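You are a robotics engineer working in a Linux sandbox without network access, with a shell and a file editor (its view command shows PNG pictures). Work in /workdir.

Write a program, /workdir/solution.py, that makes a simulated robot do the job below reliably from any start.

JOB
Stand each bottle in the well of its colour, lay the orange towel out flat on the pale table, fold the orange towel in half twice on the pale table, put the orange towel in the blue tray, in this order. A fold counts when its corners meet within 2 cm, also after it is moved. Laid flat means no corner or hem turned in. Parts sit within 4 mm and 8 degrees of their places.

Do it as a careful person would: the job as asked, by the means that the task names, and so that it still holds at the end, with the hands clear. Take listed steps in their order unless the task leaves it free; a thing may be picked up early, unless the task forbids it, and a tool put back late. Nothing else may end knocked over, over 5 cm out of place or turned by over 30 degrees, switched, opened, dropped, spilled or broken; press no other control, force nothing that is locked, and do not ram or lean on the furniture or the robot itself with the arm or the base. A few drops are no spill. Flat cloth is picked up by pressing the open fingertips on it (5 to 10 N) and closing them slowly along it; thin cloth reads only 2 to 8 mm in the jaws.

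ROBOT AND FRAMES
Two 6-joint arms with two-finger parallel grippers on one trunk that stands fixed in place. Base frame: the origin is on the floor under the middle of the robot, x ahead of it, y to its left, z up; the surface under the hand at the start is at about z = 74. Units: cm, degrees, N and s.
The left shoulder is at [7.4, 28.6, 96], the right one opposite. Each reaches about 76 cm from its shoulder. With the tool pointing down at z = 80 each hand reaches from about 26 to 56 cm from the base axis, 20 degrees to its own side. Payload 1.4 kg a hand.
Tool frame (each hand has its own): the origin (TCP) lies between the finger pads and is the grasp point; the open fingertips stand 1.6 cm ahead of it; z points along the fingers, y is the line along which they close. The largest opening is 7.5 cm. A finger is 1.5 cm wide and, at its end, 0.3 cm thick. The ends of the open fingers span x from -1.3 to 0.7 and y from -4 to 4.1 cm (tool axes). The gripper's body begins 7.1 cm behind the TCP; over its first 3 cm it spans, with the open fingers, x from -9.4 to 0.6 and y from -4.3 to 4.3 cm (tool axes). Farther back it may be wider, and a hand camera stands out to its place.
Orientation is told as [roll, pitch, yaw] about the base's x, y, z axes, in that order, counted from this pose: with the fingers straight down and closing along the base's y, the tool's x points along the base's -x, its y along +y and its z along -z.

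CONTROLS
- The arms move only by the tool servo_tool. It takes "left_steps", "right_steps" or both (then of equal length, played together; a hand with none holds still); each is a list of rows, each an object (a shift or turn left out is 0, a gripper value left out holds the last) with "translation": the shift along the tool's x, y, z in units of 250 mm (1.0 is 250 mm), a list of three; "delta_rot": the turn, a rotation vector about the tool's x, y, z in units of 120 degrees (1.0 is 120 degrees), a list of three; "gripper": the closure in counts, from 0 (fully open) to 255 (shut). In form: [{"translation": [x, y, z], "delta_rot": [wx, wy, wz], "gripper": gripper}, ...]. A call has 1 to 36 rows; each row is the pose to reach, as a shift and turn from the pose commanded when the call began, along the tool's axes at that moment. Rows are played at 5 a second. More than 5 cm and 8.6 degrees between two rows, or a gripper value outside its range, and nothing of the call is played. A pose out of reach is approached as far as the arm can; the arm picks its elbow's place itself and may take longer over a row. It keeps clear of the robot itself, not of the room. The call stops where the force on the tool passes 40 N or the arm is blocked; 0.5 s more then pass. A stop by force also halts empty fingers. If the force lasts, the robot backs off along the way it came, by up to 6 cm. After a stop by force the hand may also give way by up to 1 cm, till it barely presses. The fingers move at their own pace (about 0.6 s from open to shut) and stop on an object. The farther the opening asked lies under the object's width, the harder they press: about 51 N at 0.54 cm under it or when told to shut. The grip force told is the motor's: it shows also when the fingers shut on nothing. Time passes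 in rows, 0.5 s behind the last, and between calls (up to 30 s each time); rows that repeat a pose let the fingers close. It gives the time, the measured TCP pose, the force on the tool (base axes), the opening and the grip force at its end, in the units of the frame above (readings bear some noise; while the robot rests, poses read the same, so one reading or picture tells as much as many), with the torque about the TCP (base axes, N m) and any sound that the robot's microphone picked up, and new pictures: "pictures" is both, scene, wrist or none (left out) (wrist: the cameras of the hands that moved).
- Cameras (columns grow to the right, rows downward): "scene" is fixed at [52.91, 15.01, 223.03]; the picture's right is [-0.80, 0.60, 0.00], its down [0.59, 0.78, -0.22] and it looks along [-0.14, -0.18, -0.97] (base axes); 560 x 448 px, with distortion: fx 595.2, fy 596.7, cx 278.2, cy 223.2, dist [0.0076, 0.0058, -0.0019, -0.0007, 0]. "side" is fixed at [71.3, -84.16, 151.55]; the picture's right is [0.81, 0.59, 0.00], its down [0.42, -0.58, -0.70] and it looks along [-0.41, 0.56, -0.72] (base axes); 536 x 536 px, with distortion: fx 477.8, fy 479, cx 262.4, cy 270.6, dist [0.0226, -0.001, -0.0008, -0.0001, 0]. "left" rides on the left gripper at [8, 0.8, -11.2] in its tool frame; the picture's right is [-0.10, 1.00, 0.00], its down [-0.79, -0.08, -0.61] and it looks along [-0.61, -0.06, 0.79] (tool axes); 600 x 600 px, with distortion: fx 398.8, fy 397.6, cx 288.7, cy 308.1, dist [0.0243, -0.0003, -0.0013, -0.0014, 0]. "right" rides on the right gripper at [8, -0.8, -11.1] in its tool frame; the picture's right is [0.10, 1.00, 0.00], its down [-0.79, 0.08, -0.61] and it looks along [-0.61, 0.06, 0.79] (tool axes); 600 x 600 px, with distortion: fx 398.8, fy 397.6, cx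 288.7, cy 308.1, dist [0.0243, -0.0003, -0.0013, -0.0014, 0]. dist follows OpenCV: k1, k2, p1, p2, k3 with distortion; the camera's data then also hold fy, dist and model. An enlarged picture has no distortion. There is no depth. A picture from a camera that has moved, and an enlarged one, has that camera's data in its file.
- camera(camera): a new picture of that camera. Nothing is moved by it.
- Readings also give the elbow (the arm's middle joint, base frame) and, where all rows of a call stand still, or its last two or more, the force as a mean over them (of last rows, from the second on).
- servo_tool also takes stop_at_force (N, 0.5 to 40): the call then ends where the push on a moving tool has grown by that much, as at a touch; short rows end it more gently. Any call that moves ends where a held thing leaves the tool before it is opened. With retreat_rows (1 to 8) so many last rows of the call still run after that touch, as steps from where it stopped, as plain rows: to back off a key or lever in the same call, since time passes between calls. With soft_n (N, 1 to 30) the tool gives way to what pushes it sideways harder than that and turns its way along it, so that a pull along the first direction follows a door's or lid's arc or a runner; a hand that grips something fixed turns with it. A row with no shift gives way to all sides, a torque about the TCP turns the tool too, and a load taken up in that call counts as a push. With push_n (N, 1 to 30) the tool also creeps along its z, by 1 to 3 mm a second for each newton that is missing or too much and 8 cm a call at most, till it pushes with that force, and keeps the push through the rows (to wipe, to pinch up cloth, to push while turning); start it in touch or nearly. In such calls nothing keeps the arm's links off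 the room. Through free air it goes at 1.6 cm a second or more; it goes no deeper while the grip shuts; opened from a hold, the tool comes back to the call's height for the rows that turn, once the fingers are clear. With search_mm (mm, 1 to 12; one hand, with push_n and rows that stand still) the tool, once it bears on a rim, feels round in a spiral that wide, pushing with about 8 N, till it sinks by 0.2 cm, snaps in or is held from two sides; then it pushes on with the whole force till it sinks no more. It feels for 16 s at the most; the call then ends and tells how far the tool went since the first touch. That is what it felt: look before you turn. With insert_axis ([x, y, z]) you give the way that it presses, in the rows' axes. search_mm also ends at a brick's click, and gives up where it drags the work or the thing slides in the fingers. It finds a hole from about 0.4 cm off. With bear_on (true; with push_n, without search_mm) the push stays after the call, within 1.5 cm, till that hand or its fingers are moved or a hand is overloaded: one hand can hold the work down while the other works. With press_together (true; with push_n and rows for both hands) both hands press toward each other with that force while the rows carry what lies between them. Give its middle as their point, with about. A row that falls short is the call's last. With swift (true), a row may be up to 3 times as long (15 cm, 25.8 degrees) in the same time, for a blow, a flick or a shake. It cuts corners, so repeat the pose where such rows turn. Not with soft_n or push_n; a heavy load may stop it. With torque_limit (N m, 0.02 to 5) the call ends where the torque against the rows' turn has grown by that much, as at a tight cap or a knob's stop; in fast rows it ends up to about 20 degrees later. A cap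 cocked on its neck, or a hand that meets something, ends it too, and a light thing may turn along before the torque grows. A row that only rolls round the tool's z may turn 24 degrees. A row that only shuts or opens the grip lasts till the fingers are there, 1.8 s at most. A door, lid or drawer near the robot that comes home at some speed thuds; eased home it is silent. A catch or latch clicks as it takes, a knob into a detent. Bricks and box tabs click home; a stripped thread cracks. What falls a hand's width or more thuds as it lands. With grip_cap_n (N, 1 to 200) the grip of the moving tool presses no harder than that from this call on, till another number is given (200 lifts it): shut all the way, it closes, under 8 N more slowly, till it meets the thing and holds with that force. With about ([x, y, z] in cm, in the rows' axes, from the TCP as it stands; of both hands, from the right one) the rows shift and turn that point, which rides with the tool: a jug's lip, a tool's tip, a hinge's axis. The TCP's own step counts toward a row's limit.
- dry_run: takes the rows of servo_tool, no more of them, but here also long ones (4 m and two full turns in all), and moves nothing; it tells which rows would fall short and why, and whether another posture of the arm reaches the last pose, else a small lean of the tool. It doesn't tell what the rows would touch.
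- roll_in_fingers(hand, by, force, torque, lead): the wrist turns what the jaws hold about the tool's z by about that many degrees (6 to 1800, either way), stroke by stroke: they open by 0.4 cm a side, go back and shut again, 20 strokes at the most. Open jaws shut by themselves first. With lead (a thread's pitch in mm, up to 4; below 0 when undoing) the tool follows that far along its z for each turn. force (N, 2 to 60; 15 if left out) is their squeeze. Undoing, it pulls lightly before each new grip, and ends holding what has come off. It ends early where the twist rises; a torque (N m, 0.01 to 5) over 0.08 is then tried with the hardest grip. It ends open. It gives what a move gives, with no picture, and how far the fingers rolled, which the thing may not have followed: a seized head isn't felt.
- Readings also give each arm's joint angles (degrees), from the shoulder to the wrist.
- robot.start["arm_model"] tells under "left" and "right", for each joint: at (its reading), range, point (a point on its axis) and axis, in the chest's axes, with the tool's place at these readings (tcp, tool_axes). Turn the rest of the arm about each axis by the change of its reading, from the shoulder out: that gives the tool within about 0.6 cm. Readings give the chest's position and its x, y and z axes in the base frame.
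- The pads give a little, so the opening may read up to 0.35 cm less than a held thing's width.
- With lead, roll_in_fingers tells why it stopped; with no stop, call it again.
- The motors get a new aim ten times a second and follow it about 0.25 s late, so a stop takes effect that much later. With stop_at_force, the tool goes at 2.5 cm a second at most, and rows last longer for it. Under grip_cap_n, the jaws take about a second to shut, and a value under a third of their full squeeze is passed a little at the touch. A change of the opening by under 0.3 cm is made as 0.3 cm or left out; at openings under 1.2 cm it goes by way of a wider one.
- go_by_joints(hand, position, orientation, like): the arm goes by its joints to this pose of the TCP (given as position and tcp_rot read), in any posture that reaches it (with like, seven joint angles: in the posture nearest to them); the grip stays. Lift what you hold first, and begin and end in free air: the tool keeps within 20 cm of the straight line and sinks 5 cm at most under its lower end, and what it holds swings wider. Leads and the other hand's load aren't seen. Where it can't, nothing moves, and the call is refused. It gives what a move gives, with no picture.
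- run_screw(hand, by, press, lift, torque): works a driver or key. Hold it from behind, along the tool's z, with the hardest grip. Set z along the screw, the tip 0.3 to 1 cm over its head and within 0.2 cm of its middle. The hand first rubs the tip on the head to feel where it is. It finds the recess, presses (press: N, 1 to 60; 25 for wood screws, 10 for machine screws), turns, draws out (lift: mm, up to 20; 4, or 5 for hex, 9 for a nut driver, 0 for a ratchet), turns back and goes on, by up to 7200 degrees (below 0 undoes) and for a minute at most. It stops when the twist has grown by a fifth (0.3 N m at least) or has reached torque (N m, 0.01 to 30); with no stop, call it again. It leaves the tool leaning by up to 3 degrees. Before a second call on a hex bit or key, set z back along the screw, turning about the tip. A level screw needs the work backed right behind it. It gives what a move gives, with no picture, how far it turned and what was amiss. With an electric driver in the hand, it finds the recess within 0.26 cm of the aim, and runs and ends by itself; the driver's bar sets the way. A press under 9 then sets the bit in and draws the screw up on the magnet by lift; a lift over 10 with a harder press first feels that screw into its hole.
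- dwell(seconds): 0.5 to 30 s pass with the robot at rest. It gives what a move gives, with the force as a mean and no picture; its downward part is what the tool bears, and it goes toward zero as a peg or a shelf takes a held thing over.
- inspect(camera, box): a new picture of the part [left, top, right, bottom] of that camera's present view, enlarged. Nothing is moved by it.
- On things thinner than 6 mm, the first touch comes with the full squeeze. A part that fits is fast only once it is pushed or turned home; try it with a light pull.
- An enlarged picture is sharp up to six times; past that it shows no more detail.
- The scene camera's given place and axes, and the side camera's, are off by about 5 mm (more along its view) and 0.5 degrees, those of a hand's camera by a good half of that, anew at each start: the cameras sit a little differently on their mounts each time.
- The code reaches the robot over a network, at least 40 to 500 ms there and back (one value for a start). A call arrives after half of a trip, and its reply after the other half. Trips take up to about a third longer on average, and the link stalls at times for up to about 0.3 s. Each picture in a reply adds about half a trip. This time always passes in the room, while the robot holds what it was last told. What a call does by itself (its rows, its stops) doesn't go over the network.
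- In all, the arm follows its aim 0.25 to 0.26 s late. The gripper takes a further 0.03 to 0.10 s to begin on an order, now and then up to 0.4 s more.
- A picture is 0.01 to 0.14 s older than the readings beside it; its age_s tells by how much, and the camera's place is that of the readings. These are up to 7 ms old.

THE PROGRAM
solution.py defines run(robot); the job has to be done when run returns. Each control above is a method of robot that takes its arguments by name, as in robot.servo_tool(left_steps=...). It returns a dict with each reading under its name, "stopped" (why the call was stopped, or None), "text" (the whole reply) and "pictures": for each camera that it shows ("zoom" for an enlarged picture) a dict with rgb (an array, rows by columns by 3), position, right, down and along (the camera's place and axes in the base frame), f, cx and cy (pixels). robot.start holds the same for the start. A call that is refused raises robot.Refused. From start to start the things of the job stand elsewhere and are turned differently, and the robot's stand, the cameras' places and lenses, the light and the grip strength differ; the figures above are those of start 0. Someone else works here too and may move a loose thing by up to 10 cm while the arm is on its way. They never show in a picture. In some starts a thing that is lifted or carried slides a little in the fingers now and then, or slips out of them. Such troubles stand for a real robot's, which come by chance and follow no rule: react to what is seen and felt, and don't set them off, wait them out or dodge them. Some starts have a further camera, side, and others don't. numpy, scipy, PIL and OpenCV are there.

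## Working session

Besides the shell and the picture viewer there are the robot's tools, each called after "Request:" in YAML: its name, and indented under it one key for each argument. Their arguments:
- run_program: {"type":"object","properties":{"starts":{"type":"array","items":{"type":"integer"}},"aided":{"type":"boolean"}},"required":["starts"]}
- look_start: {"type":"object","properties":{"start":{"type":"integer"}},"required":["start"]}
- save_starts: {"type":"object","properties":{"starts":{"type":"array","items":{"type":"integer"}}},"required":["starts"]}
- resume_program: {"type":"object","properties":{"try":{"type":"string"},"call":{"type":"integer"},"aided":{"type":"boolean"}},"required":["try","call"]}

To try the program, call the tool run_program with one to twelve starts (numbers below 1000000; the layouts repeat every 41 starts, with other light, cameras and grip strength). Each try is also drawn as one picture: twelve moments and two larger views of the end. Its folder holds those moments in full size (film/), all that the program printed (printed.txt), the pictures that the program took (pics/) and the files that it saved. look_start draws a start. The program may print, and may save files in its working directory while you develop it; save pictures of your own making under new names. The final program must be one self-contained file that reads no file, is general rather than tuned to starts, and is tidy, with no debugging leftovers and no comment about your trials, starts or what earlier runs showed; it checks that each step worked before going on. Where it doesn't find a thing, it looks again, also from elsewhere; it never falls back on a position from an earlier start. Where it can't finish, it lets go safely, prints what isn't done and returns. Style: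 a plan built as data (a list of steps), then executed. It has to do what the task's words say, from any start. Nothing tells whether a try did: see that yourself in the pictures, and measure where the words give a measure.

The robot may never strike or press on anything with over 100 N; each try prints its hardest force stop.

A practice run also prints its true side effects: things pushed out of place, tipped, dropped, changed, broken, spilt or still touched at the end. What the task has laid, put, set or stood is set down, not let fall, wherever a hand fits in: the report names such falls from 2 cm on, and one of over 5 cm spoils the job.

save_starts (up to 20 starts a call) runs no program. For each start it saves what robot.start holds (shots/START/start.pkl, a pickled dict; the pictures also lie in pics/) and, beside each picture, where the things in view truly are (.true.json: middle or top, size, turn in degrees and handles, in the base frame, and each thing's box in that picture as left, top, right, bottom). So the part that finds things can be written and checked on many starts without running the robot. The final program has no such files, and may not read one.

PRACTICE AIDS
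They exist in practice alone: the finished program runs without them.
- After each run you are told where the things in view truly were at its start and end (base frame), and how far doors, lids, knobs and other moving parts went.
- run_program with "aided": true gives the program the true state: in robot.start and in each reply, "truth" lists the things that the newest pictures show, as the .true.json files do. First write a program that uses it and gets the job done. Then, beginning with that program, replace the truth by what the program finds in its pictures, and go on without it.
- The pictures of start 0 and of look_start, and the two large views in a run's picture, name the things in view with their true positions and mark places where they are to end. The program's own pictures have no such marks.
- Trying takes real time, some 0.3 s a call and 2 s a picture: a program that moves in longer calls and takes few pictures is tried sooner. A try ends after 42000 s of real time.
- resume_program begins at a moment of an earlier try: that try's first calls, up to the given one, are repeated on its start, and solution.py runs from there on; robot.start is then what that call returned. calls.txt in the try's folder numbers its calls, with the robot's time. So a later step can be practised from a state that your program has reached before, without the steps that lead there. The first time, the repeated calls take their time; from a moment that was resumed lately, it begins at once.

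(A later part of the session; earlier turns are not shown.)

Request:
run_program:
  starts: [128,30,31,32,33,34,35,36,37,38,39,40]

```text
start 128: the program ran to its end; ended at 978 s after 454 calls; force stops 0; side effects: none; picture: runs/092_start128/film.png
truly, at the start (base frame, cm): white bottle holder middle [46.7, 17.2, 76.3], turned 84.0 degrees; green treatment bottle middle [37.3, 15.7, 78.9], turned -4.0 degrees; blue treatment bottle middle [29.0, 34.2, 78.9], turned 99.0 degrees; yellow treatment bottle middle [23.8, 18.9, 75.4], turned 87.0 degrees; purple treatment bottle middle [32.3, 5.8, 75.4], turned 1.0 degrees; red treatment bottle middle [22.9, 27.0, 75.4], turned -88.0 degrees; orange towel middle [43.9, -14.3, 76.3], its own corners [[53.4, -16.0, 74.3], [47.9, -5.4, 74.3], [41.7, -1.5, 74.3], [32.6, -25.2, 74.4]], 29% lying open; pale table top [55.0, -29.2, 74.0], turned 90.0 degrees; towel tray top [40.7, -42.1, 74.4], turned -84.0 degrees; blue tray middle [40.7, -42.1, 75.7], turned -84.0 degrees; small project board middle [38.2, 22.9, 74.4], turned -89.0 degrees
truly, at the end (base frame, cm): white bottle holder middle [46.7, 17.2, 76.3], turned 84.0 degrees; green treatment bottle middle [45.6, 7.6, 79.4], turned -26.0 degrees; blue treatment bottle middle [46.1, 12.3, 79.4], turned 62.0 degrees; yellow treatment bottle middle [46.8, 17.0, 79.4], turned 53.0 degrees; purple treatment bottle middle [47.3, 21.9, 79.4], turned -51.0 degrees; red treatment bottle middle [48.0, 26.5, 79.4], turned -22.0 degrees; orange towel middle [40.6, -39.5, 75.6], its own corners [[25.1, -35.9, 74.7], [53.9, -31.9, 74.7], [54.1, -32.4, 75.3], [25.7, -35.8, 75.7]], 28% lying open; pale table top [55.0, -29.2, 74.0], turned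 90.0 degrees; towel tray top [40.3, -42.0, 74.4], turned -85.0 degrees; small project board middle [38.2, 22.9, 74.4], turned -89.0 degrees; blue tray middle [40.3, -42.0, 75.7], turned -85.0 degrees
lay the towel out flat: stopped in row 8 (left hand): the held thing left the tool; the commanded pose is now the measured one
The job is done.

start 30: the program ran to its end; ended at 771 s after 409 calls; force stops 0; side effects: towel tray was pushed out of place; picture: runs/092_start30/film.png
truly, at the start (base frame, cm): white bottle holder middle [43.6, 31.9, 76.3], turned -91.0 degrees; green treatment bottle middle [37.7, 25.0, 78.9], turned -158.0 degrees; blue treatment bottle middle [37.1, 29.7, 78.9], turned 90.0 degrees; yellow treatment bottle middle [24.5, 35.2, 75.4], turned 90.0 degrees; purple treatment bottle middle [34.6, 35.9, 78.9], turned 4.0 degrees; red treatment bottle middle [23.3, 20.5, 75.4], turned -86.0 degrees; orange towel middle [37.5, -4.7, 76.2], its own corners [[47.3, -6.5, 74.3], [41.9, 3.9, 74.3], [36.2, 9.0, 74.3], [24.4, -11.6, 74.5]], 30% lying open; pale table top [55.0, -19.2, 74.0], turned 90.0 degrees; towel tray top [41.9, -38.1, 74.4], turned -82.0 degrees; small project board middle [38.6, 32.0, 74.4], turned -91.0 degrees; blue tray middle [41.9, -38.1, 75.7], turned -82.0 degrees
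truly, at the end (base frame, cm): white bottle holder middle [43.6, 31.9, 76.3], turned -91.0 degrees; green treatment bottle middle [43.6, 41.3, 79.4], turned -115.0 degrees; blue treatment bottle middle [43.8, 36.8, 79.4], turned 102.0 degrees; yellow treatment bottle middle [43.8, 31.8, 79.4], turned -1.0 degrees; purple treatment bottle middle [43.6, 27.1, 79.4], turned 2.0 degrees; red treatment bottle middle [43.6, 22.1, 79.4], turned 104.0 degrees; orange towel middle [30.3, -12.9, 75.6], its own corners [[35.5, -26.3, 74.7], [33.8, 2.0, 75.3], [34.7, 1.3, 75.3], [36.2, -27.4, 74.7]], 27% lying open; pale table top [55.0, -19.2, 74.0], turned 90.0 degrees; towel tray top [27.2, -13.0, 74.4], turned -176.0 degrees; blue tray middle [27.2, -13.0, 75.7], turned -176.0 degrees; folded teal t-shirt middle [37.9, -81.9, 76.9], turned -89.0 degrees; folded teal t-shirt middle [39.6, -81.4, 74.9], turned -91.0 degrees
put the tray back: the tray is not where it was
put the tray back: the tray is not where it was
put the tray back: the tray is not where it was
put the tray back: the tray is not where it was
put the tray back: the tray is not where it was
put the tray back: the tray is not where it was
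Not done: put the tray back

start 31: the program ran to its end; ended at 704 s after 354 calls; force stops 0; side effects: none; picture: runs/092_start31/film.png
truly, at the start (base frame, cm): white bottle holder middle [38.0, 22.3, 76.3], turned -90.0 degrees; green treatment bottle middle [32.3, 19.9, 78.9], turned 95.0 degrees; blue treatment bottle middle [30.8, 29.6, 78.9], turned 4.0 degrees; yellow treatment bottle middle [29.1, 15.2, 78.9], turned 99.0 degrees; purple treatment bottle middle [24.9, 22.6, 78.9], turned -17.0 degrees; red treatment bottle middle [19.6, 32.7, 75.4], turned -91.0 degrees; orange towel middle [38.2, -14.7, 76.1], its own corners [[47.9, -16.3, 74.3], [42.5, -5.9, 74.3], [36.0, -1.9, 76.6], [25.0, -23.0, 74.4]], 31% lying open; pale table top [50.0, -29.3, 74.0], turned 90.0 degrees; towel tray top [32.5, -40.1, 74.4], turned -80.0 degrees; small project board middle [33.1, 22.3, 74.4], turned -91.0 degrees; blue tray middle [32.5, -40.1, 75.7], turned -80.0 degrees
truly, at the end (base frame, cm): white bottle holder middle [38.1, 22.3, 76.3], turned -90.0 degrees; green treatment bottle middle [38.2, 31.8, 79.4], turned 44.0 degrees; blue treatment bottle middle [38.1, 27.0, 79.4], turned 49.0 degrees; yellow treatment bottle middle [38.1, 22.2, 79.4], turned 112.0 degrees; purple treatment bottle middle [38.1, 17.6, 79.4], turned 0.0 degrees; red treatment bottle middle [38.0, 12.6, 79.4], turned 119.0 degrees; orange towel middle [32.5, -36.5, 75.6], its own corners [[45.5, -29.0, 75.3], [16.9, -34.4, 75.3], [17.8, -34.6, 74.7], [46.2, -29.0, 74.7]], 27% lying open; pale table top [50.0, -29.3, 74.0], turned 90.0 degrees; towel tray top [32.4, -39.9, 74.4], turned -82.0 degrees; blue tray middle [32.4, -39.9, 75.7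], turned -82.0 degrees; small project board middle [33.1, 22.3, 74.4], turned -91.0 degrees
stand each bottle in its well: stopped in row 3 (left hand): the held thing left the tool; the commanded pose is now the measured one
Not done: leave the towel in the tray with its corners within 2 cm

start 32: the program ran to its end; ended at 630 s after 314 calls; force stops 0; side effects: none; picture: runs/092_start32/film.png
truly, at the start (base frame, cm): white bottle holder middle [38.7, 16.3, 76.3], turned -82.0 degrees; green treatment bottle middle [46.1, 28.5, 78.9], turned 21.0 degrees; blue treatment bottle middle [32.4, 32.0, 78.9], turned -49.0 degrees; yellow treatment bottle middle [33.0, 8.4, 78.9], turned -166.0 degrees; purple treatment bottle middle [42.2, 34.1, 78.9], turned -151.0 degrees; red treatment bottle middle [27.2, 32.9, 78.9], turned 2.0 degrees; orange towel middle [45.2, -11.6, 76.2], its own corners [[54.6, -12.6, 74.3], [48.8, -2.2, 74.3], [41.6, 1.3, 74.5], [34.5, -22.4, 74.4]], 29% lying open; pale table top [55.0, -29.2, 74.0], turned 90.0 degrees; towel tray top [39.7, -57.1, 74.4], turned -95.0 degrees; small project board middle [37.9, 21.4, 74.4], turned -83.0 degrees
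truly, at the end (base frame, cm): white bottle holder middle [38.7, 16.3, 76.3], turned -82.0 degrees; green treatment bottle middle [37.5, 25.7, 79.4], turned 15.0 degrees; blue treatment bottle middle [37.9, 21.1, 79.4], turned -69.0 degrees; yellow treatment bottle middle [38.8, 16.5, 79.4], turned -112.0 degrees; purple treatment bottle middle [39.4, 11.5, 79.4], turned 174.0 degrees; red treatment bottle middle [40.0, 6.8, 79.4], turned -37.0 degrees; orange towel middle [39.8, -54.5, 75.7], its own corners [[54.1, -52.6, 74.7], [25.5, -50.1, 74.7], [26.7, -48.3, 74.7], [55.2, -51.7, 74.8]], 28% lying open; pale table top [55.0, -29.2, 74.0], turned 90.0 degrees; towel tray top [39.4, -57.0, 74.4], turned -96.0 degrees; small project board middle [37.9, 21.4, 74.4], turned -83.0 degrees; blue tray middle [39.4, -57.0, 75.7], turned -96.0 degrees
A layer of the towel was left lying; putting the others back.
The job is done.

start 33: the program ran to its end; ended at 618 s after 346 calls; force stops 0; side effects: none; picture: runs/092_start33/film.png
truly, at the start (base frame, cm): white bottle holder middle [36.7, 25.0, 76.3], turned -80.0 degrees; green treatment bottle middle [29.2, 24.3, 78.9], turned -85.0 degrees; blue treatment bottle middle [27.8, 39.8, 78.9], turned -85.0 degrees; yellow treatment bottle middle [20.6, 22.5, 75.4], turned 92.0 degrees; purple treatment bottle middle [19.2, 29.2, 75.5], turned 102.0 degrees; red treatment bottle middle [42.8, 37.8, 78.9], turned -110.0 degrees; orange towel middle [35.6, -14.6, 76.2], its own corners [[44.4, -14.6, 74.3], [38.9, -3.5, 74.3], [31.2, -1.5, 75.8], [25.3, -22.4, 74.3]], 28% lying open; pale table top [50.0, -24.3, 74.0], turned 90.0 degrees; towel tray top [44.5, -49.4, 74.4],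 turned -98.0 degrees; small project board middle [34.2, 29.9, 74.4], turned -85.0 degrees; blue tray middle [44.5, -49.4, 75.7], turned -98.0 degrees
truly, at the end (base frame, cm): white bottle holder middle [36.7, 25.0, 76.3], turned -80.0 degrees; green treatment bottle middle [35.1, 34.3, 79.4], turned -46.0 degrees; blue treatment bottle middle [36.0, 29.7, 79.4], turned -106.0 degrees; yellow treatment bottle middle [36.9, 25.0, 79.4], turned -140.0 degrees; purple treatment bottle middle [37.5, 20.2, 79.4], turned 123.0 degrees; red treatment bottle middle [38.3, 15.5, 79.4], turned -143.0 degrees; orange towel middle [44.4, -46.4, 75.6], its own corners [[59.4, -42.6, 74.7], [30.0, -39.5, 74.7], [30.4, -39.4, 75.3], [59.6, -42.6, 75.2]], 27% lying open; pale table top [50.0, -24.3, 74.0], turned 90.0 degrees; towel tray top [43.9, -49.0, 74.4], turned -99.0 degrees; blue tray middle [43.9, -49.0, 75.7], turned -99.0 degrees; folded teal t-shirt middle [32.9, -86.9, 76.9], turned -89.0 degrees; folded teal t-shirt middle [34.6, -86.4, 74.9], turned -91.0 degrees; cream laundry basket middle [74.0, -83.5, 78.5], turned 90.0 degrees; teal t-shirt middle [74.4, -85.8, 78.6], its own corners (two of the hem, then the upper outer ends) [[86.2, -85.5, 74.7], [73.3, -87.6, 74.5], [83.0, -72.8, 74.6], [82.2, -92.2, 74.5]], the middle of its top edge [62.8, -82.7, 74.7], 13% lying open; small project board middle [34.2, 29.9, 74.4], turned -85.0 degrees
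lay the towel out flat: a pinch missed the cloth, or a layer of it
The job is done.

start 34: the program ran to its end; ended at 728 s after 357 calls; force stops 0; side effects: none; picture: runs/092_start34/film.png
truly, at the start (base frame, cm): white bottle holder middle [45.0, 33.9, 76.3], turned -105.0 degrees; green treatment bottle middle [36.0, 14.7, 78.9], turned -107.0 degrees; blue treatment bottle middle [25.5, 13.5, 75.4], turned 95.0 degrees; yellow treatment bottle middle [28.8, 4.1, 75.5], turned -179.0 degrees; purple treatment bottle middle [30.3, 23.2, 78.9], turned -30.0 degrees; red treatment bottle middle [32.9, 29.3, 78.9], turned -164.0 degrees; orange towel middle [44.4, -23.0, 76.0], its own corners [[53.8, -23.1, 74.3], [46.8, -13.1, 74.3], [39.2, -10.4, 76.8], [33.0, -29.0, 74.6]], 30% lying open; pale table top [55.0, -29.2, 74.0], turned 90.0 degrees; towel tray top [36.4, -50.1, 74.4], turned -99.0 degrees; small project board middle [39.2, 21.7, 74.4], turned -87.0 degrees; blue tray middle [36.4, -50.1, 75.7], turned -99.0 degrees
truly, at the end (base frame, cm): white bottle holder middle [45.1, 33.8, 76.3], turned -104.0 degrees; green treatment bottle middle [47.4, 43.0, 79.4], turned -77.0 degrees; blue treatment bottle middle [46.2, 38.3, 79.4], turned -179.0 degrees; yellow treatment bottle middle [45.1, 33.7, 79.4], turned -164.0 degrees; purple treatment bottle middle [43.9, 29.1, 79.4], turned -15.0 degrees; red treatment bottle middle [43.0, 24.6, 79.4], turned -166.0 degrees; orange towel middle [37.4, -46.7, 75.6], its own corners [[24.0, -39.8, 74.7], [52.4, -44.9, 74.7], [52.8, -45.1, 75.2], [24.4, -38.8, 76.3]], 27% lying open; pale table top [55.0, -29.2, 74.0], turned 90.0 degrees; towel tray top [36.3,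 -49.6, 74.4], turned -100.0 degrees; blue tray middle [36.3, -49.6, 75.7], turned -100.0 degrees; small project board middle [39.2, 21.7, 74.4], turned -87.0 degrees
lay the towel out flat: the towel's corners are out of reach
The job is done.

start 35: the program ran to its end; ended at 426 s after 256 calls; force stops 0; side effects: none; picture: runs/092_start35/film.png
truly, at the start (base frame, cm): white bottle holder middle [40.0, 18.1, 76.3], turned 79.0 degrees; green treatment bottle middle [30.0, 15.6, 78.9], turned -15.0 degrees; blue treatment bottle middle [44.3, 34.8, 78.9], turned 144.0 degrees; yellow treatment bottle middle [29.3, 40.4, 78.9], turned 38.0 degrees; purple treatment bottle middle [30.3, 32.7, 78.9], turned 67.0 degrees; red treatment bottle middle [39.0, 34.6, 78.9], turned 4.0 degrees; orange towel middle [42.5, -14.1, 76.1], its own corners [[52.0, -15.2, 74.3], [46.0, -4.9, 74.3], [39.1, -1.3, 76.3], [29.6, -23.7, 74.4]], 30% lying open; pale table top [55.0, -24.2, 74.0], turned 90.0 degrees; towel tray top [42.0, -52.1, 74.4], turned -95.0 degrees; small project board middle [36.4, 27.5, 74.4], turned -89.0 degrees
truly, at the end (base frame, cm): white bottle holder middle [40.0, 18.1, 76.3], turned 79.0 degrees; green treatment bottle middle [37.9, 8.5, 79.4], turned -29.0 degrees; blue treatment bottle middle [39.0, 13.3, 79.4], turned 56.0 degrees; yellow treatment bottle middle [40.0, 18.1, 79.4], turned -6.0 degrees; purple treatment bottle middle [40.8, 22.8, 79.4], turned 43.0 degrees; red treatment bottle middle [42.0, 27.4, 79.4], turned -8.0 degrees; orange towel middle [42.0, -49.3, 75.8], its own corners [[56.0, -45.5, 75.3], [27.4, -43.8, 75.2], [28.0, -44.5, 74.7], [57.2, -45.7, 74.7]], 26% lying open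; pale table top [55.0, -24.2, 74.0], turned 90.0 degrees; towel tray top [41.3, -51.9, 74.4], turned -96.0 degrees; blue tray middle [41.3, -51.9, 75.7], turned -96.0 degrees; small project board middle [36.4, 27.5, 74.4], turned -89.0 degrees
The job is done.

start 36: the program ran to its end; ended at 880 s after 423 calls; force stops 0; side effects: none; picture: runs/092_start36/film.png
truly, at the start (base frame, cm): white bottle holder middle [43.2, 26.2, 76.3], turned -82.0 degrees; green treatment bottle middle [36.9, 22.3, 78.9], turned 157.0 degrees; blue treatment bottle middle [31.4, 35.1, 78.9], turned -82.0 degrees; yellow treatment bottle middle [35.3, 14.9, 78.9], turned -7.0 degrees; purple treatment bottle middle [35.6, 27.9, 78.9], turned 81.0 degrees; red treatment bottle middle [24.2, 28.8, 75.4], turned 98.0 degrees; orange towel middle [39.2, -7.7, 76.2], its own corners [[48.2, -8.3, 74.3], [42.2, 2.7, 74.3], [32.4, 4.8, 76.8], [29.3, -17.4, 74.3]], 29% lying open; pale table top [55.0, -24.2, 74.0], turned 90.0 degrees; towel tray top [45.8, -49.7, 74.4], turned -98.0 degrees; small project board middle [38.2, 25.5, 74.4], turned -82.0 degrees; blue tray middle [45.8, -49.7, 75.7], turned -98.0 degrees
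truly, at the end (base frame, cm): white bottle holder middle [43.2, 26.2, 76.3], turned -82.0 degrees; green treatment bottle middle [41.9, 35.6, 79.4], turned -165.0 degrees; blue treatment bottle middle [42.4, 30.9, 79.4], turned -89.0 degrees; yellow treatment bottle middle [43.1, 26.2, 79.4], turned 91.0 degrees; purple treatment bottle middle [43.7, 21.4, 79.4], turned 73.0 degrees; red treatment bottle middle [44.6, 16.8, 79.4], turned -135.0 degrees; orange towel middle [46.2, -46.4, 75.7], its own corners [[33.1, -38.8, 75.1], [61.8, -44.6, 75.3], [61.0, -44.8, 74.7], [32.7, -39.5, 74.7]], 26% lying open; pale table top [55.0, -24.2, 74.0], turned 90.0 degrees; towel tray top [45.5, -49.3, 74.4], turned -100.0 degrees; small project board middle [38.3, 25.5, 74.4], turned -82.0 degrees
lay the towel out flat: no tip of the towel is in reach
lay the towel out flat: no tip of the towel is in reach
The job is done.

start 37: the program ran to its end; ended at 687 s after 348 calls; force stops 0; side effects: none; picture: runs/092_start37/film.png
truly, at the start (base frame, cm): white bottle holder middle [42.4, 19.3, 76.3], turned -83.0 degrees; green treatment bottle middle [32.7, 12.9, 78.9], turned -83.0 degrees; blue treatment bottle middle [30.3, 35.1, 75.5], turned -176.0 degrees; yellow treatment bottle middle [33.0, -0.8, 75.4], turned -174.0 degrees; purple treatment bottle middle [32.0, 18.0, 78.9], turned -83.0 degrees; red treatment bottle middle [35.1, 27.2, 78.9], turned 8.0 degrees; orange towel middle [47.3, -22.0, 76.2], its own corners [[56.4, -19.9, 74.3], [47.3, -11.7, 74.3], [38.6, -11.9, 77.6], [41.3, -34.6, 74.4]], 28% lying open; pale table top [55.0, -34.3, 74.0], turned 90.0 degrees; towel tray top [37.0, -57.7, 74.4], turned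 -67.0 degrees; small project board middle [37.5, 18.7, 74.4], turned -83.0 degrees
truly, at the end (base frame, cm): white bottle holder middle [42.4, 19.3, 76.3], turned -83.0 degrees; green treatment bottle middle [41.2, 28.9, 79.4], turned -46.0 degrees; blue treatment bottle middle [42.0, 24.2, 79.4], turned 37.0 degrees; yellow treatment bottle middle [42.3, 19.2, 79.4], turned 37.0 degrees; purple treatment bottle middle [43.0, 14.4, 79.4], turned -75.0 degrees; red treatment bottle middle [43.6, 9.8, 79.4], turned 1.0 degrees; orange towel middle [36.0, -55.0, 75.7], its own corners [[20.8, -56.8, 74.7], [47.0, -45.1, 74.7], [47.8, -44.8, 75.0], [20.9, -56.4, 75.2]], 27% lying open; pale table top [55.0, -34.3, 74.0], turned 90.0 degrees; towel tray top [37.2, -57.6, 74.4], turned -69.0 degrees; blue tray middle [37.2, -57.6, 75.7], turned -69.0 degrees; small project board middle [37.5, 18.7, 74.4], turned -83.0 degrees
lay the towel out flat: the hanging towel's end is out of reach
The job is done.

start 38: the program ran to its end; ended at 937 s after 521 calls; force stops 0; side effects: none; picture: runs/092_start38/film.png
truly, at the start (base frame, cm): white bottle holder middle [40.9, 13.0, 76.3], turned -95.0 degrees; green treatment bottle middle [24.0, 35.6, 75.4], turned -98.0 degrees; blue treatment bottle middle [36.9, 29.9, 78.9], turned 147.0 degrees; yellow treatment bottle middle [23.8, 10.9, 75.4], turned -93.0 degrees; purple treatment bottle middle [28.8, 29.6, 78.9], turned -7.0 degrees; red treatment bottle middle [32.5, 12.0, 78.9], turned -72.0 degrees; orange towel middle [44.1, -13.5, 76.1], its own corners [[53.2, -12.6, 74.3], [45.5, -3.1, 74.3], [37.1, -1.0, 76.5], [34.6, -25.7, 74.5]], 31% lying open; pale table top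 [55.0, -29.2, 74.0], turned 90.0 degrees; towel tray top [39.5, -56.7, 74.4], turned -83.0 degrees; small project board middle [37.5, 22.0, 74.4], turned -90.0 degrees; blue tray middle [39.5, -56.7, 75.7], turned -83.0 degrees
truly, at the end (base frame, cm): white bottle holder middle [40.9, 13.0, 76.3], turned -95.0 degrees; green treatment bottle middle [41.5, 22.5, 79.4], turned 55.0 degrees; blue treatment bottle middle [41.4, 17.6, 79.4], turned -125.0 degrees; yellow treatment bottle middle [40.7, 13.0, 79.4], turned 55.0 degrees; purple treatment bottle middle [40.3, 8.1, 79.4], turned 101.0 degrees; red treatment bottle middle [40.0, 3.5, 79.4], turned -91.0 degrees; orange towel middle [38.7, -54.2, 75.6], its own corners [[24.8, -49.8, 75.3], [52.7, -48.2, 75.3], [52.5, -48.1, 74.7], [24.3, -49.4, 74.7]], 27% lying open; pale table top [55.0, -29.2, 74.0], turned 90.0 degrees; towel tray top [38.0, -56.4, 74.4], turned -87.0 degrees; blue tray middle [38.0, -56.4, 75.7], turned -87.0 degrees; small project board middle [37.5, 22.0, 74.4], turned -90.0 degrees
stand each bottle in its well: stopped in row 3 (left hand): the held thing left the tool; the commanded pose is now the measured one
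stand each bottle in its well: stopped in row 4 (left hand): the held thing left the tool; the commanded pose is now the measured one
The job is done.

start 39: the program ran to its end; ended at 1908 s after 889 calls; force stops 1, the hardest at 40 N; side effects: none; picture: runs/092_start39/film.png
truly, at the start (base frame, cm): white bottle holder middle [44.6, 17.3, 76.3], turned -91.0 degrees; green treatment bottle middle [36.9, 5.8, 78.9], turned -122.0 degrees; blue treatment bottle middle [25.6, 34.0, 75.5], turned -173.0 degrees; yellow treatment bottle middle [30.6, -1.6, 75.4], turned 5.0 degrees; purple treatment bottle middle [33.8, 22.1, 78.9], turned 71.0 degrees; red treatment bottle middle [25.8, 15.2, 75.4], turned 90.0 degrees; orange towel middle [35.5, -17.6, 76.1], its own corners [[45.0, -19.8, 74.3], [40.3, -9.0, 74.3], [33.8, -4.6, 74.7], [22.0, -25.1, 74.6]], 31% lying open; pale table top [55.0, -34.3, 74.0], turned 90.0 degrees; towel tray top [45.2, -61.5, 74.4], turned -98.0 degrees; small project board middle [39.6, 17.3, 74.4], turned -91.0 degrees
truly, at the end (base frame, cm): white bottle holder middle [44.7, 17.3, 76.3], turned -91.0 degrees; green treatment bottle middle [44.7, 27.0, 79.4], turned -91.0 degrees; blue treatment bottle middle [44.9, 22.3, 79.4], turned 105.0 degrees; yellow treatment bottle middle [44.6, 17.1, 79.4], turned -1.0 degrees; purple treatment bottle middle [44.7, 12.5, 79.4], turned 58.0 degrees; red treatment bottle middle [44.7, 7.8, 79.4], turned -78.0 degrees; orange towel middle [44.6, -58.4, 75.6], its own corners [[30.7, -51.5, 75.0], [59.2, -56.2, 74.9], [59.6, -56.8, 74.7], [31.6, -52.4, 74.7]], 27% lying open; pale table top [55.0, -34.3, 74.0], turned 90.0 degrees; towel tray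 top [44.1, -61.2, 74.4], turned -101.0 degrees; small project board middle [39.6, 17.4, 74.4], turned -91.0 degrees; blue tray middle [44.1, -61.2, 75.7], turned -101.0 degrees
stand each bottle in its well: stopped in row 3 (left hand): the held thing left the tool; the commanded pose is now the measured one
lay the towel out flat: the hanging towel's end is out of reach
lay the towel out flat: stopped in row 23 (left hand): the arm was blocked; the commanded pose is now the measured one
lay the towel out flat: no tip of the towel is in reach
fold the towel in half: out of reach
fold the towel in half: out of reach
The job is done.

start 40: the program ran to its end; ended at 613 s after 319 calls; force stops 0; side effects: none; picture: runs/092_start40/film.png
truly, at the start (base frame, cm): white bottle holder middle [39.8, 29.2, 76.3], turned 103.0 degrees; green treatment bottle middle [28.3, 13.9, 78.9], turned -6.0 degrees; blue treatment bottle middle [19.4, 25.9, 75.4], turned -90.0 degrees; yellow treatment bottle middle [19.3, 9.5, 75.4], turned 90.0 degrees; purple treatment bottle middle [27.9, 18.6, 78.9], turned 71.0 degrees; red treatment bottle middle [27.4, 26.7, 78.9], turned -90.0 degrees; orange towel middle [36.3, -12.3, 76.2], its own corners [[45.8, -13.3, 74.3], [40.1, -3.0, 74.3], [32.6, 0.0, 76.4], [23.8, -22.0, 74.5]], 30% lying open; pale table top [50.0, -29.3, 74.0], turned 90.0 degrees; towel tray top [39.9, -52.3, 74.4], turned -84.0 degrees; small project board middle [32.9, 21.5, 74.4], turned -90.0 degrees; blue tray middle [39.9, -52.3, 75.7], turned -84.0 degrees
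truly, at the end (base frame, cm): white bottle holder middle [39.8, 29.2, 76.3], turned 103.0 degrees; green treatment bottle middle [42.2, 19.8, 79.4], turned 20.0 degrees; blue treatment bottle middle [40.8, 24.4, 79.4], turned 103.0 degrees; yellow treatment bottle middle [39.8, 29.1, 79.4], turned -17.0 degrees; purple treatment bottle middle [38.9, 33.8, 79.4], turned 98.0 degrees; red treatment bottle middle [37.8, 38.6, 79.4], turned -77.0 degrees; orange towel middle [39.7, -48.7, 75.7], its own corners [[53.3, -43.2, 75.5], [25.1, -44.4, 75.3], [24.9, -45.5, 74.7], [53.3, -43.2, 74.7]], 27% lying open; pale table top [50.0, -29.3, 74.0], turned 90.0 degrees; towel tray top [39.6, -51.7, 74.4], turned -86.0 degrees; small project board middle [32.9, 21.5, 74.4], turned -90.0 degrees; blue tray middle [39.6, -51.7, 75.7], turned -86.0 degrees
stand each bottle in its well: stopped in row 4 (left hand): the held thing left the tool; the commanded pose is now the measured one
The job is done.
```

```bash
cd /workdir; ls runs/092_start30 runs/092_start30/pics | tail -50; tail -60 runs/092_start30/calls.txt | cut -c1-200
```

```text
376_zoom.json
376_zoom.png
379_left.json
379_left.png
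380_right.json
380_right.png
385_left.json
385_left.png
386_right.json
386_right.png
395_scene.json
395_scene.png
396_zoom.json
396_zoom.png
399_scene.json
399_scene.png
405_scene.json
405_scene.png
406_zoom.json
406_zoom.png
409_scene.json
409_scene.png
415_scene.json
415_scene.png
416_zoom.json
416_zoom.png
419_scene.json
419_scene.png
425_scene.json
425_scene.png
426_zoom.json
426_zoom.png
429_scene.json
429_scene.png
435_scene.json
435_scene.png
436_zoom.json
436_zoom.png
439_scene.json
439_scene.png
445_scene.json
445_scene.png
446_zoom.json
446_zoom.png
449_scene.json
449_scene.png
455_scene.json
455_scene.png
456_zoom.json
456_zoom.png
350 685.7 s servo_tool
351 687.0 s servo_tool
352 687.2 s camera
353 689.3 s servo_tool
354 690.7 s servo_tool
355 691.9 s servo_tool
356 692.8 s servo_tool
357 696.0 s servo_tool
358 696.2 s camera
359 697.0 s inspect
360 700.8 s servo_tool
361 702.1 s servo_tool
362 702.4 s camera
363 704.1 s servo_tool
364 705.5 s servo_tool
365 706.8 s servo_tool
366 707.8 s servo_tool
367 711.0 s servo_tool
368 711.2 s camera
369 711.9 s inspect
370 715.7 s servo_tool
371 717.1 s servo_tool
372 717.3 s camera
373 719.0 s servo_tool
374 720.4 s servo_tool
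375 721.6 s servo_tool
376 722.5 s servo_tool
377 725.6 s servo_tool
378 725.9 s camera
379 726.6 s inspect
380 730.4 s servo_tool
381 731.8 s servo_tool
382 732.0 s camera
383 733.8 s servo_tool
384 735.1 s servo_tool
385 736.3 s servo_tool
386 737.2 s servo_tool
387 740.5 s servo_tool
388 740.7 s camera
389 741.4 s inspect
390 745.2 s servo_tool
391 746.5 s servo_tool
392 746.8 s camera
393 748.6 s servo_tool
394 749.9 s servo_tool
395 751.1 s servo_tool
396 752.1 s servo_tool
397 755.2 s servo_tool
398 755.5 s camera
399 756.2 s inspect
400 760.1 s servo_tool
401 761.5 s servo_tool
402 761.7 s camera
403 763.4 s servo_tool
404 764.8 s servo_tool
405 766.0 s servo_tool
406 766.9 s servo_tool
407 770.1 s servo_tool
408 770.3 s camera
409 771.0 s inspect
```

View /workdir/runs/092_start30/film.png

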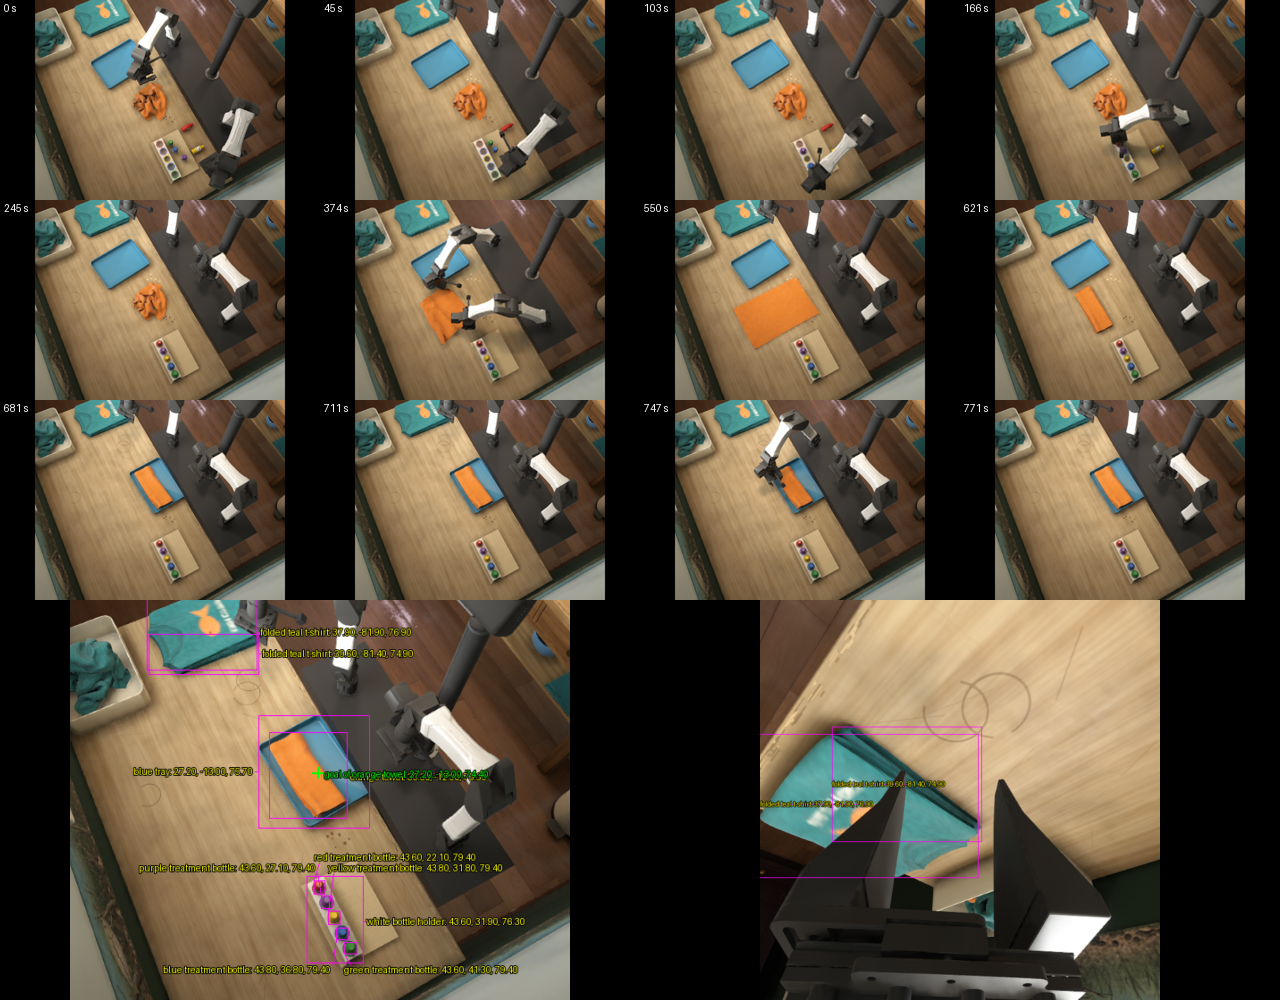

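```bash
cd /workdir; python3 dev/build.py all >/dev/null; cp final_092.py solution.py; cat > /tmp/t30.py <<'EOF'
import sys,json; sys.path.insert(0,'/workdir/dev')
import sol; from sol import *
from PIL import Image
sol.VERBOSE=True
def load(run,name):
    d=json.load(open(f'/workdir/runs/{run}/pics/{name}.json')) 
    d['rgb']=np.array(Image.open(f'/workdir/runs/{run}/pics/{name}.png').convert('RGB'))
    return d
if __name__=='__main__':
    print({k:v for k,v in load('092_start30','409_scene').items() if k!='rgb'})
    ims=[]
    for n in ('405_scene','409_scene'):
        v=View.of(load('092_start30',n))
        c=wood_grain(v)[2]; v.balance=WOOD/c
        try: print(n,find_tray(v,np.zeros(v.rgb.shape[:2],bool)))
        except Trouble as e: print(e)
        m=coloured(v,'pale blue'); im=v.rgb.copy(); im2=im.copy(); im2[m]=[255,0,255]; im2[behind_plate(v)]//=2
        ims.append(np.hstack([im,im2]))
    Image.fromarray(np.vstack(ims)).save('/workdir/viz/a.png')
EOF
python3 /tmp/t30.py
```

```text
{'position': [56.43, 44.94, 220.01], 'right': [-0.8912, 0.4536, 0.0], 'down': [0.4235, 0.8322, -0.358], 'along': [-0.1624, -0.319, -0.9337], 'f': 539.9, 'cx': 278.2, 'cy': 223.2, 'fy': 541.3, 'dist': [0.0076, 0.0058, -0.0019, -0.0007, 0], 'model': 'radial', 'age_s': 0.046}
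tray 0.08785342052619288 [ 27.93 -14.35  74.  ] 94.34672125636536 1.8964902605401892
405_scene Pose(p=array([ 27.93, -14.35,  74.  ]), R=array([[ 0.08,  1.  ,  0.  ],
       [-1.  ,  0.08, -0.  ],
       [-0.  ,  0.  ,  1.  ]]))
tray 1.063696399303525 [ 26.56 -13.45  74.  ] 89.98328540410371 1.5389678193335856
NOT FOUND the blue tray cannot be made out
tray 0.40986991265580225 [ 14.87 -15.63  74.  ] 96.37701837739274 1.9346868657296783
409_scene Pose(p=array([ 14.87, -15.63,  74.  ]), R=array([[ 0.11,  0.99,  0.  ],
       [-0.99,  0.11, -0.  ],
       [-0.  ,  0.  ,  1.  ]]))
```

View /workdir/viz/a.png

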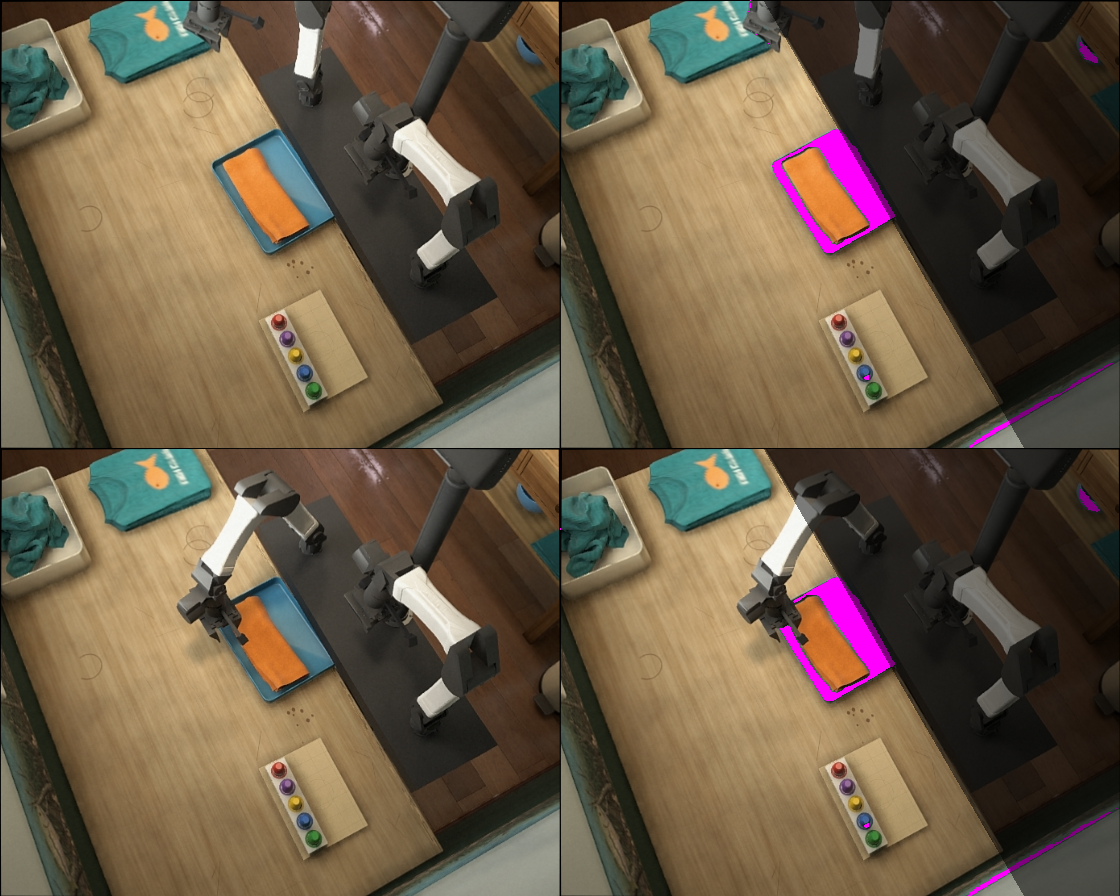

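```bash
cd /workdir; ls runs/092_start32/pics/*.png | tail -32 | xargs -n1 basename | tr '\n' ' '; echo; ls runs/092_start31/pics/*.png | tail -22 | xargs -n1 basename | tr '\n' ' '; cat dev/c2.py
```

```text
239_zoom.png 242_left.png 243_right.png 258_scene.png 259_zoom.png 262_left.png 263_right.png 269_zoom.png 277_scene.png 278_zoom.png 281_left.png 282_right.png 288_zoom.png 296_scene.png 297_zoom.png 300_scene.png 308_scene.png 309_zoom.png 312_left.png 313_right.png 318_left.png 325_scene.png 326_zoom.png 329_left.png 330_right.png 335_left.png 336_right.png 345_scene.png 346_zoom.png 349_scene.png 357_scene.png 358_zoom.png 
320_left.png 321_right.png 327_zoom.png 335_scene.png 336_zoom.png 339_left.png 340_right.png 346_zoom.png 354_scene.png 355_zoom.png 358_scene.png 366_scene.png 367_zoom.png 370_left.png 371_right.png 376_left.png 377_right.png 386_scene.png 387_zoom.png 390_scene.png 398_scene.png 399_zoom.png # c2.py cols size run:n[,n..] ... : montage of views, rotated upright
import sys; sys.path.insert(0,'/workdir/dev')
from v import views
from sol import *
ims=[];k=int(sys.argv[1]);w=int(sys.argv[2])
for a in sys.argv[3:]:
    run,ns=a.split(':');V={v.n:v for v in views(run)}
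    for n in ns.split(','):
        v=V[int(n)];im=v.rgb
        im=cv2.resize(im,(w,w),interpolation=cv2.INTER_AREA)
        ims.append(cv2.putText(np.ascontiguousarray(im),'%s:%s %s'%(run[-2:],n,v.name),(5,20),0,0.6,(0,255,0),2))
while len(ims)%k: ims.append(0*ims[0])
cv2.imwrite('/workdir/viz/a.jpg',np.vstack([np.hstack(ims[i:i+k]) for i in range(0,len(ims),k)])[...,::-1],[1,90])
```

```bash
cd /workdir; cat > dev/m1.py <<'EOF'
# m1.py cols width run:name,name ... : montage of saved pics
import sys,cv2,numpy as np,glob
k,w=int(sys.argv[1]),int(sys.argv[2]);ims=[]
for a in sys.argv[3:]:
    run,ns=a.split(':')
    for n in ns.split(','):
        f=glob.glob(f'/workdir/runs/{run}/pics/{int(n):03d}_*.png')[0]
        im=cv2.imread(f);s=w/max(im.shape[:2]);im=cv2.resize(im,None,fx=s,fy=s,interpolation=cv2.INTER_AREA)
        o=np.zeros((w,w,3),np.uint8);o[:im.shape[0],:im.shape[1]]=im[:w,:w]
        ims.append(cv2.putText(o,run[-3:]+':'+f.split('/')[-1][:-4],(5,20),0,0.6,(0,255,0),2))
while len(ims)%k: ims.append(0*ims[0])
cv2.imwrite('/workdir/viz/a.jpg',np.vstack([np.hstack(ims[i:i+k]) for i in range(0,len(ims),k)]),[1,90])
EOF
python3 dev/m1.py 3 500 092_start32:278,297,309,318,326,335,336,346,358
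```

```text
(no output)
```

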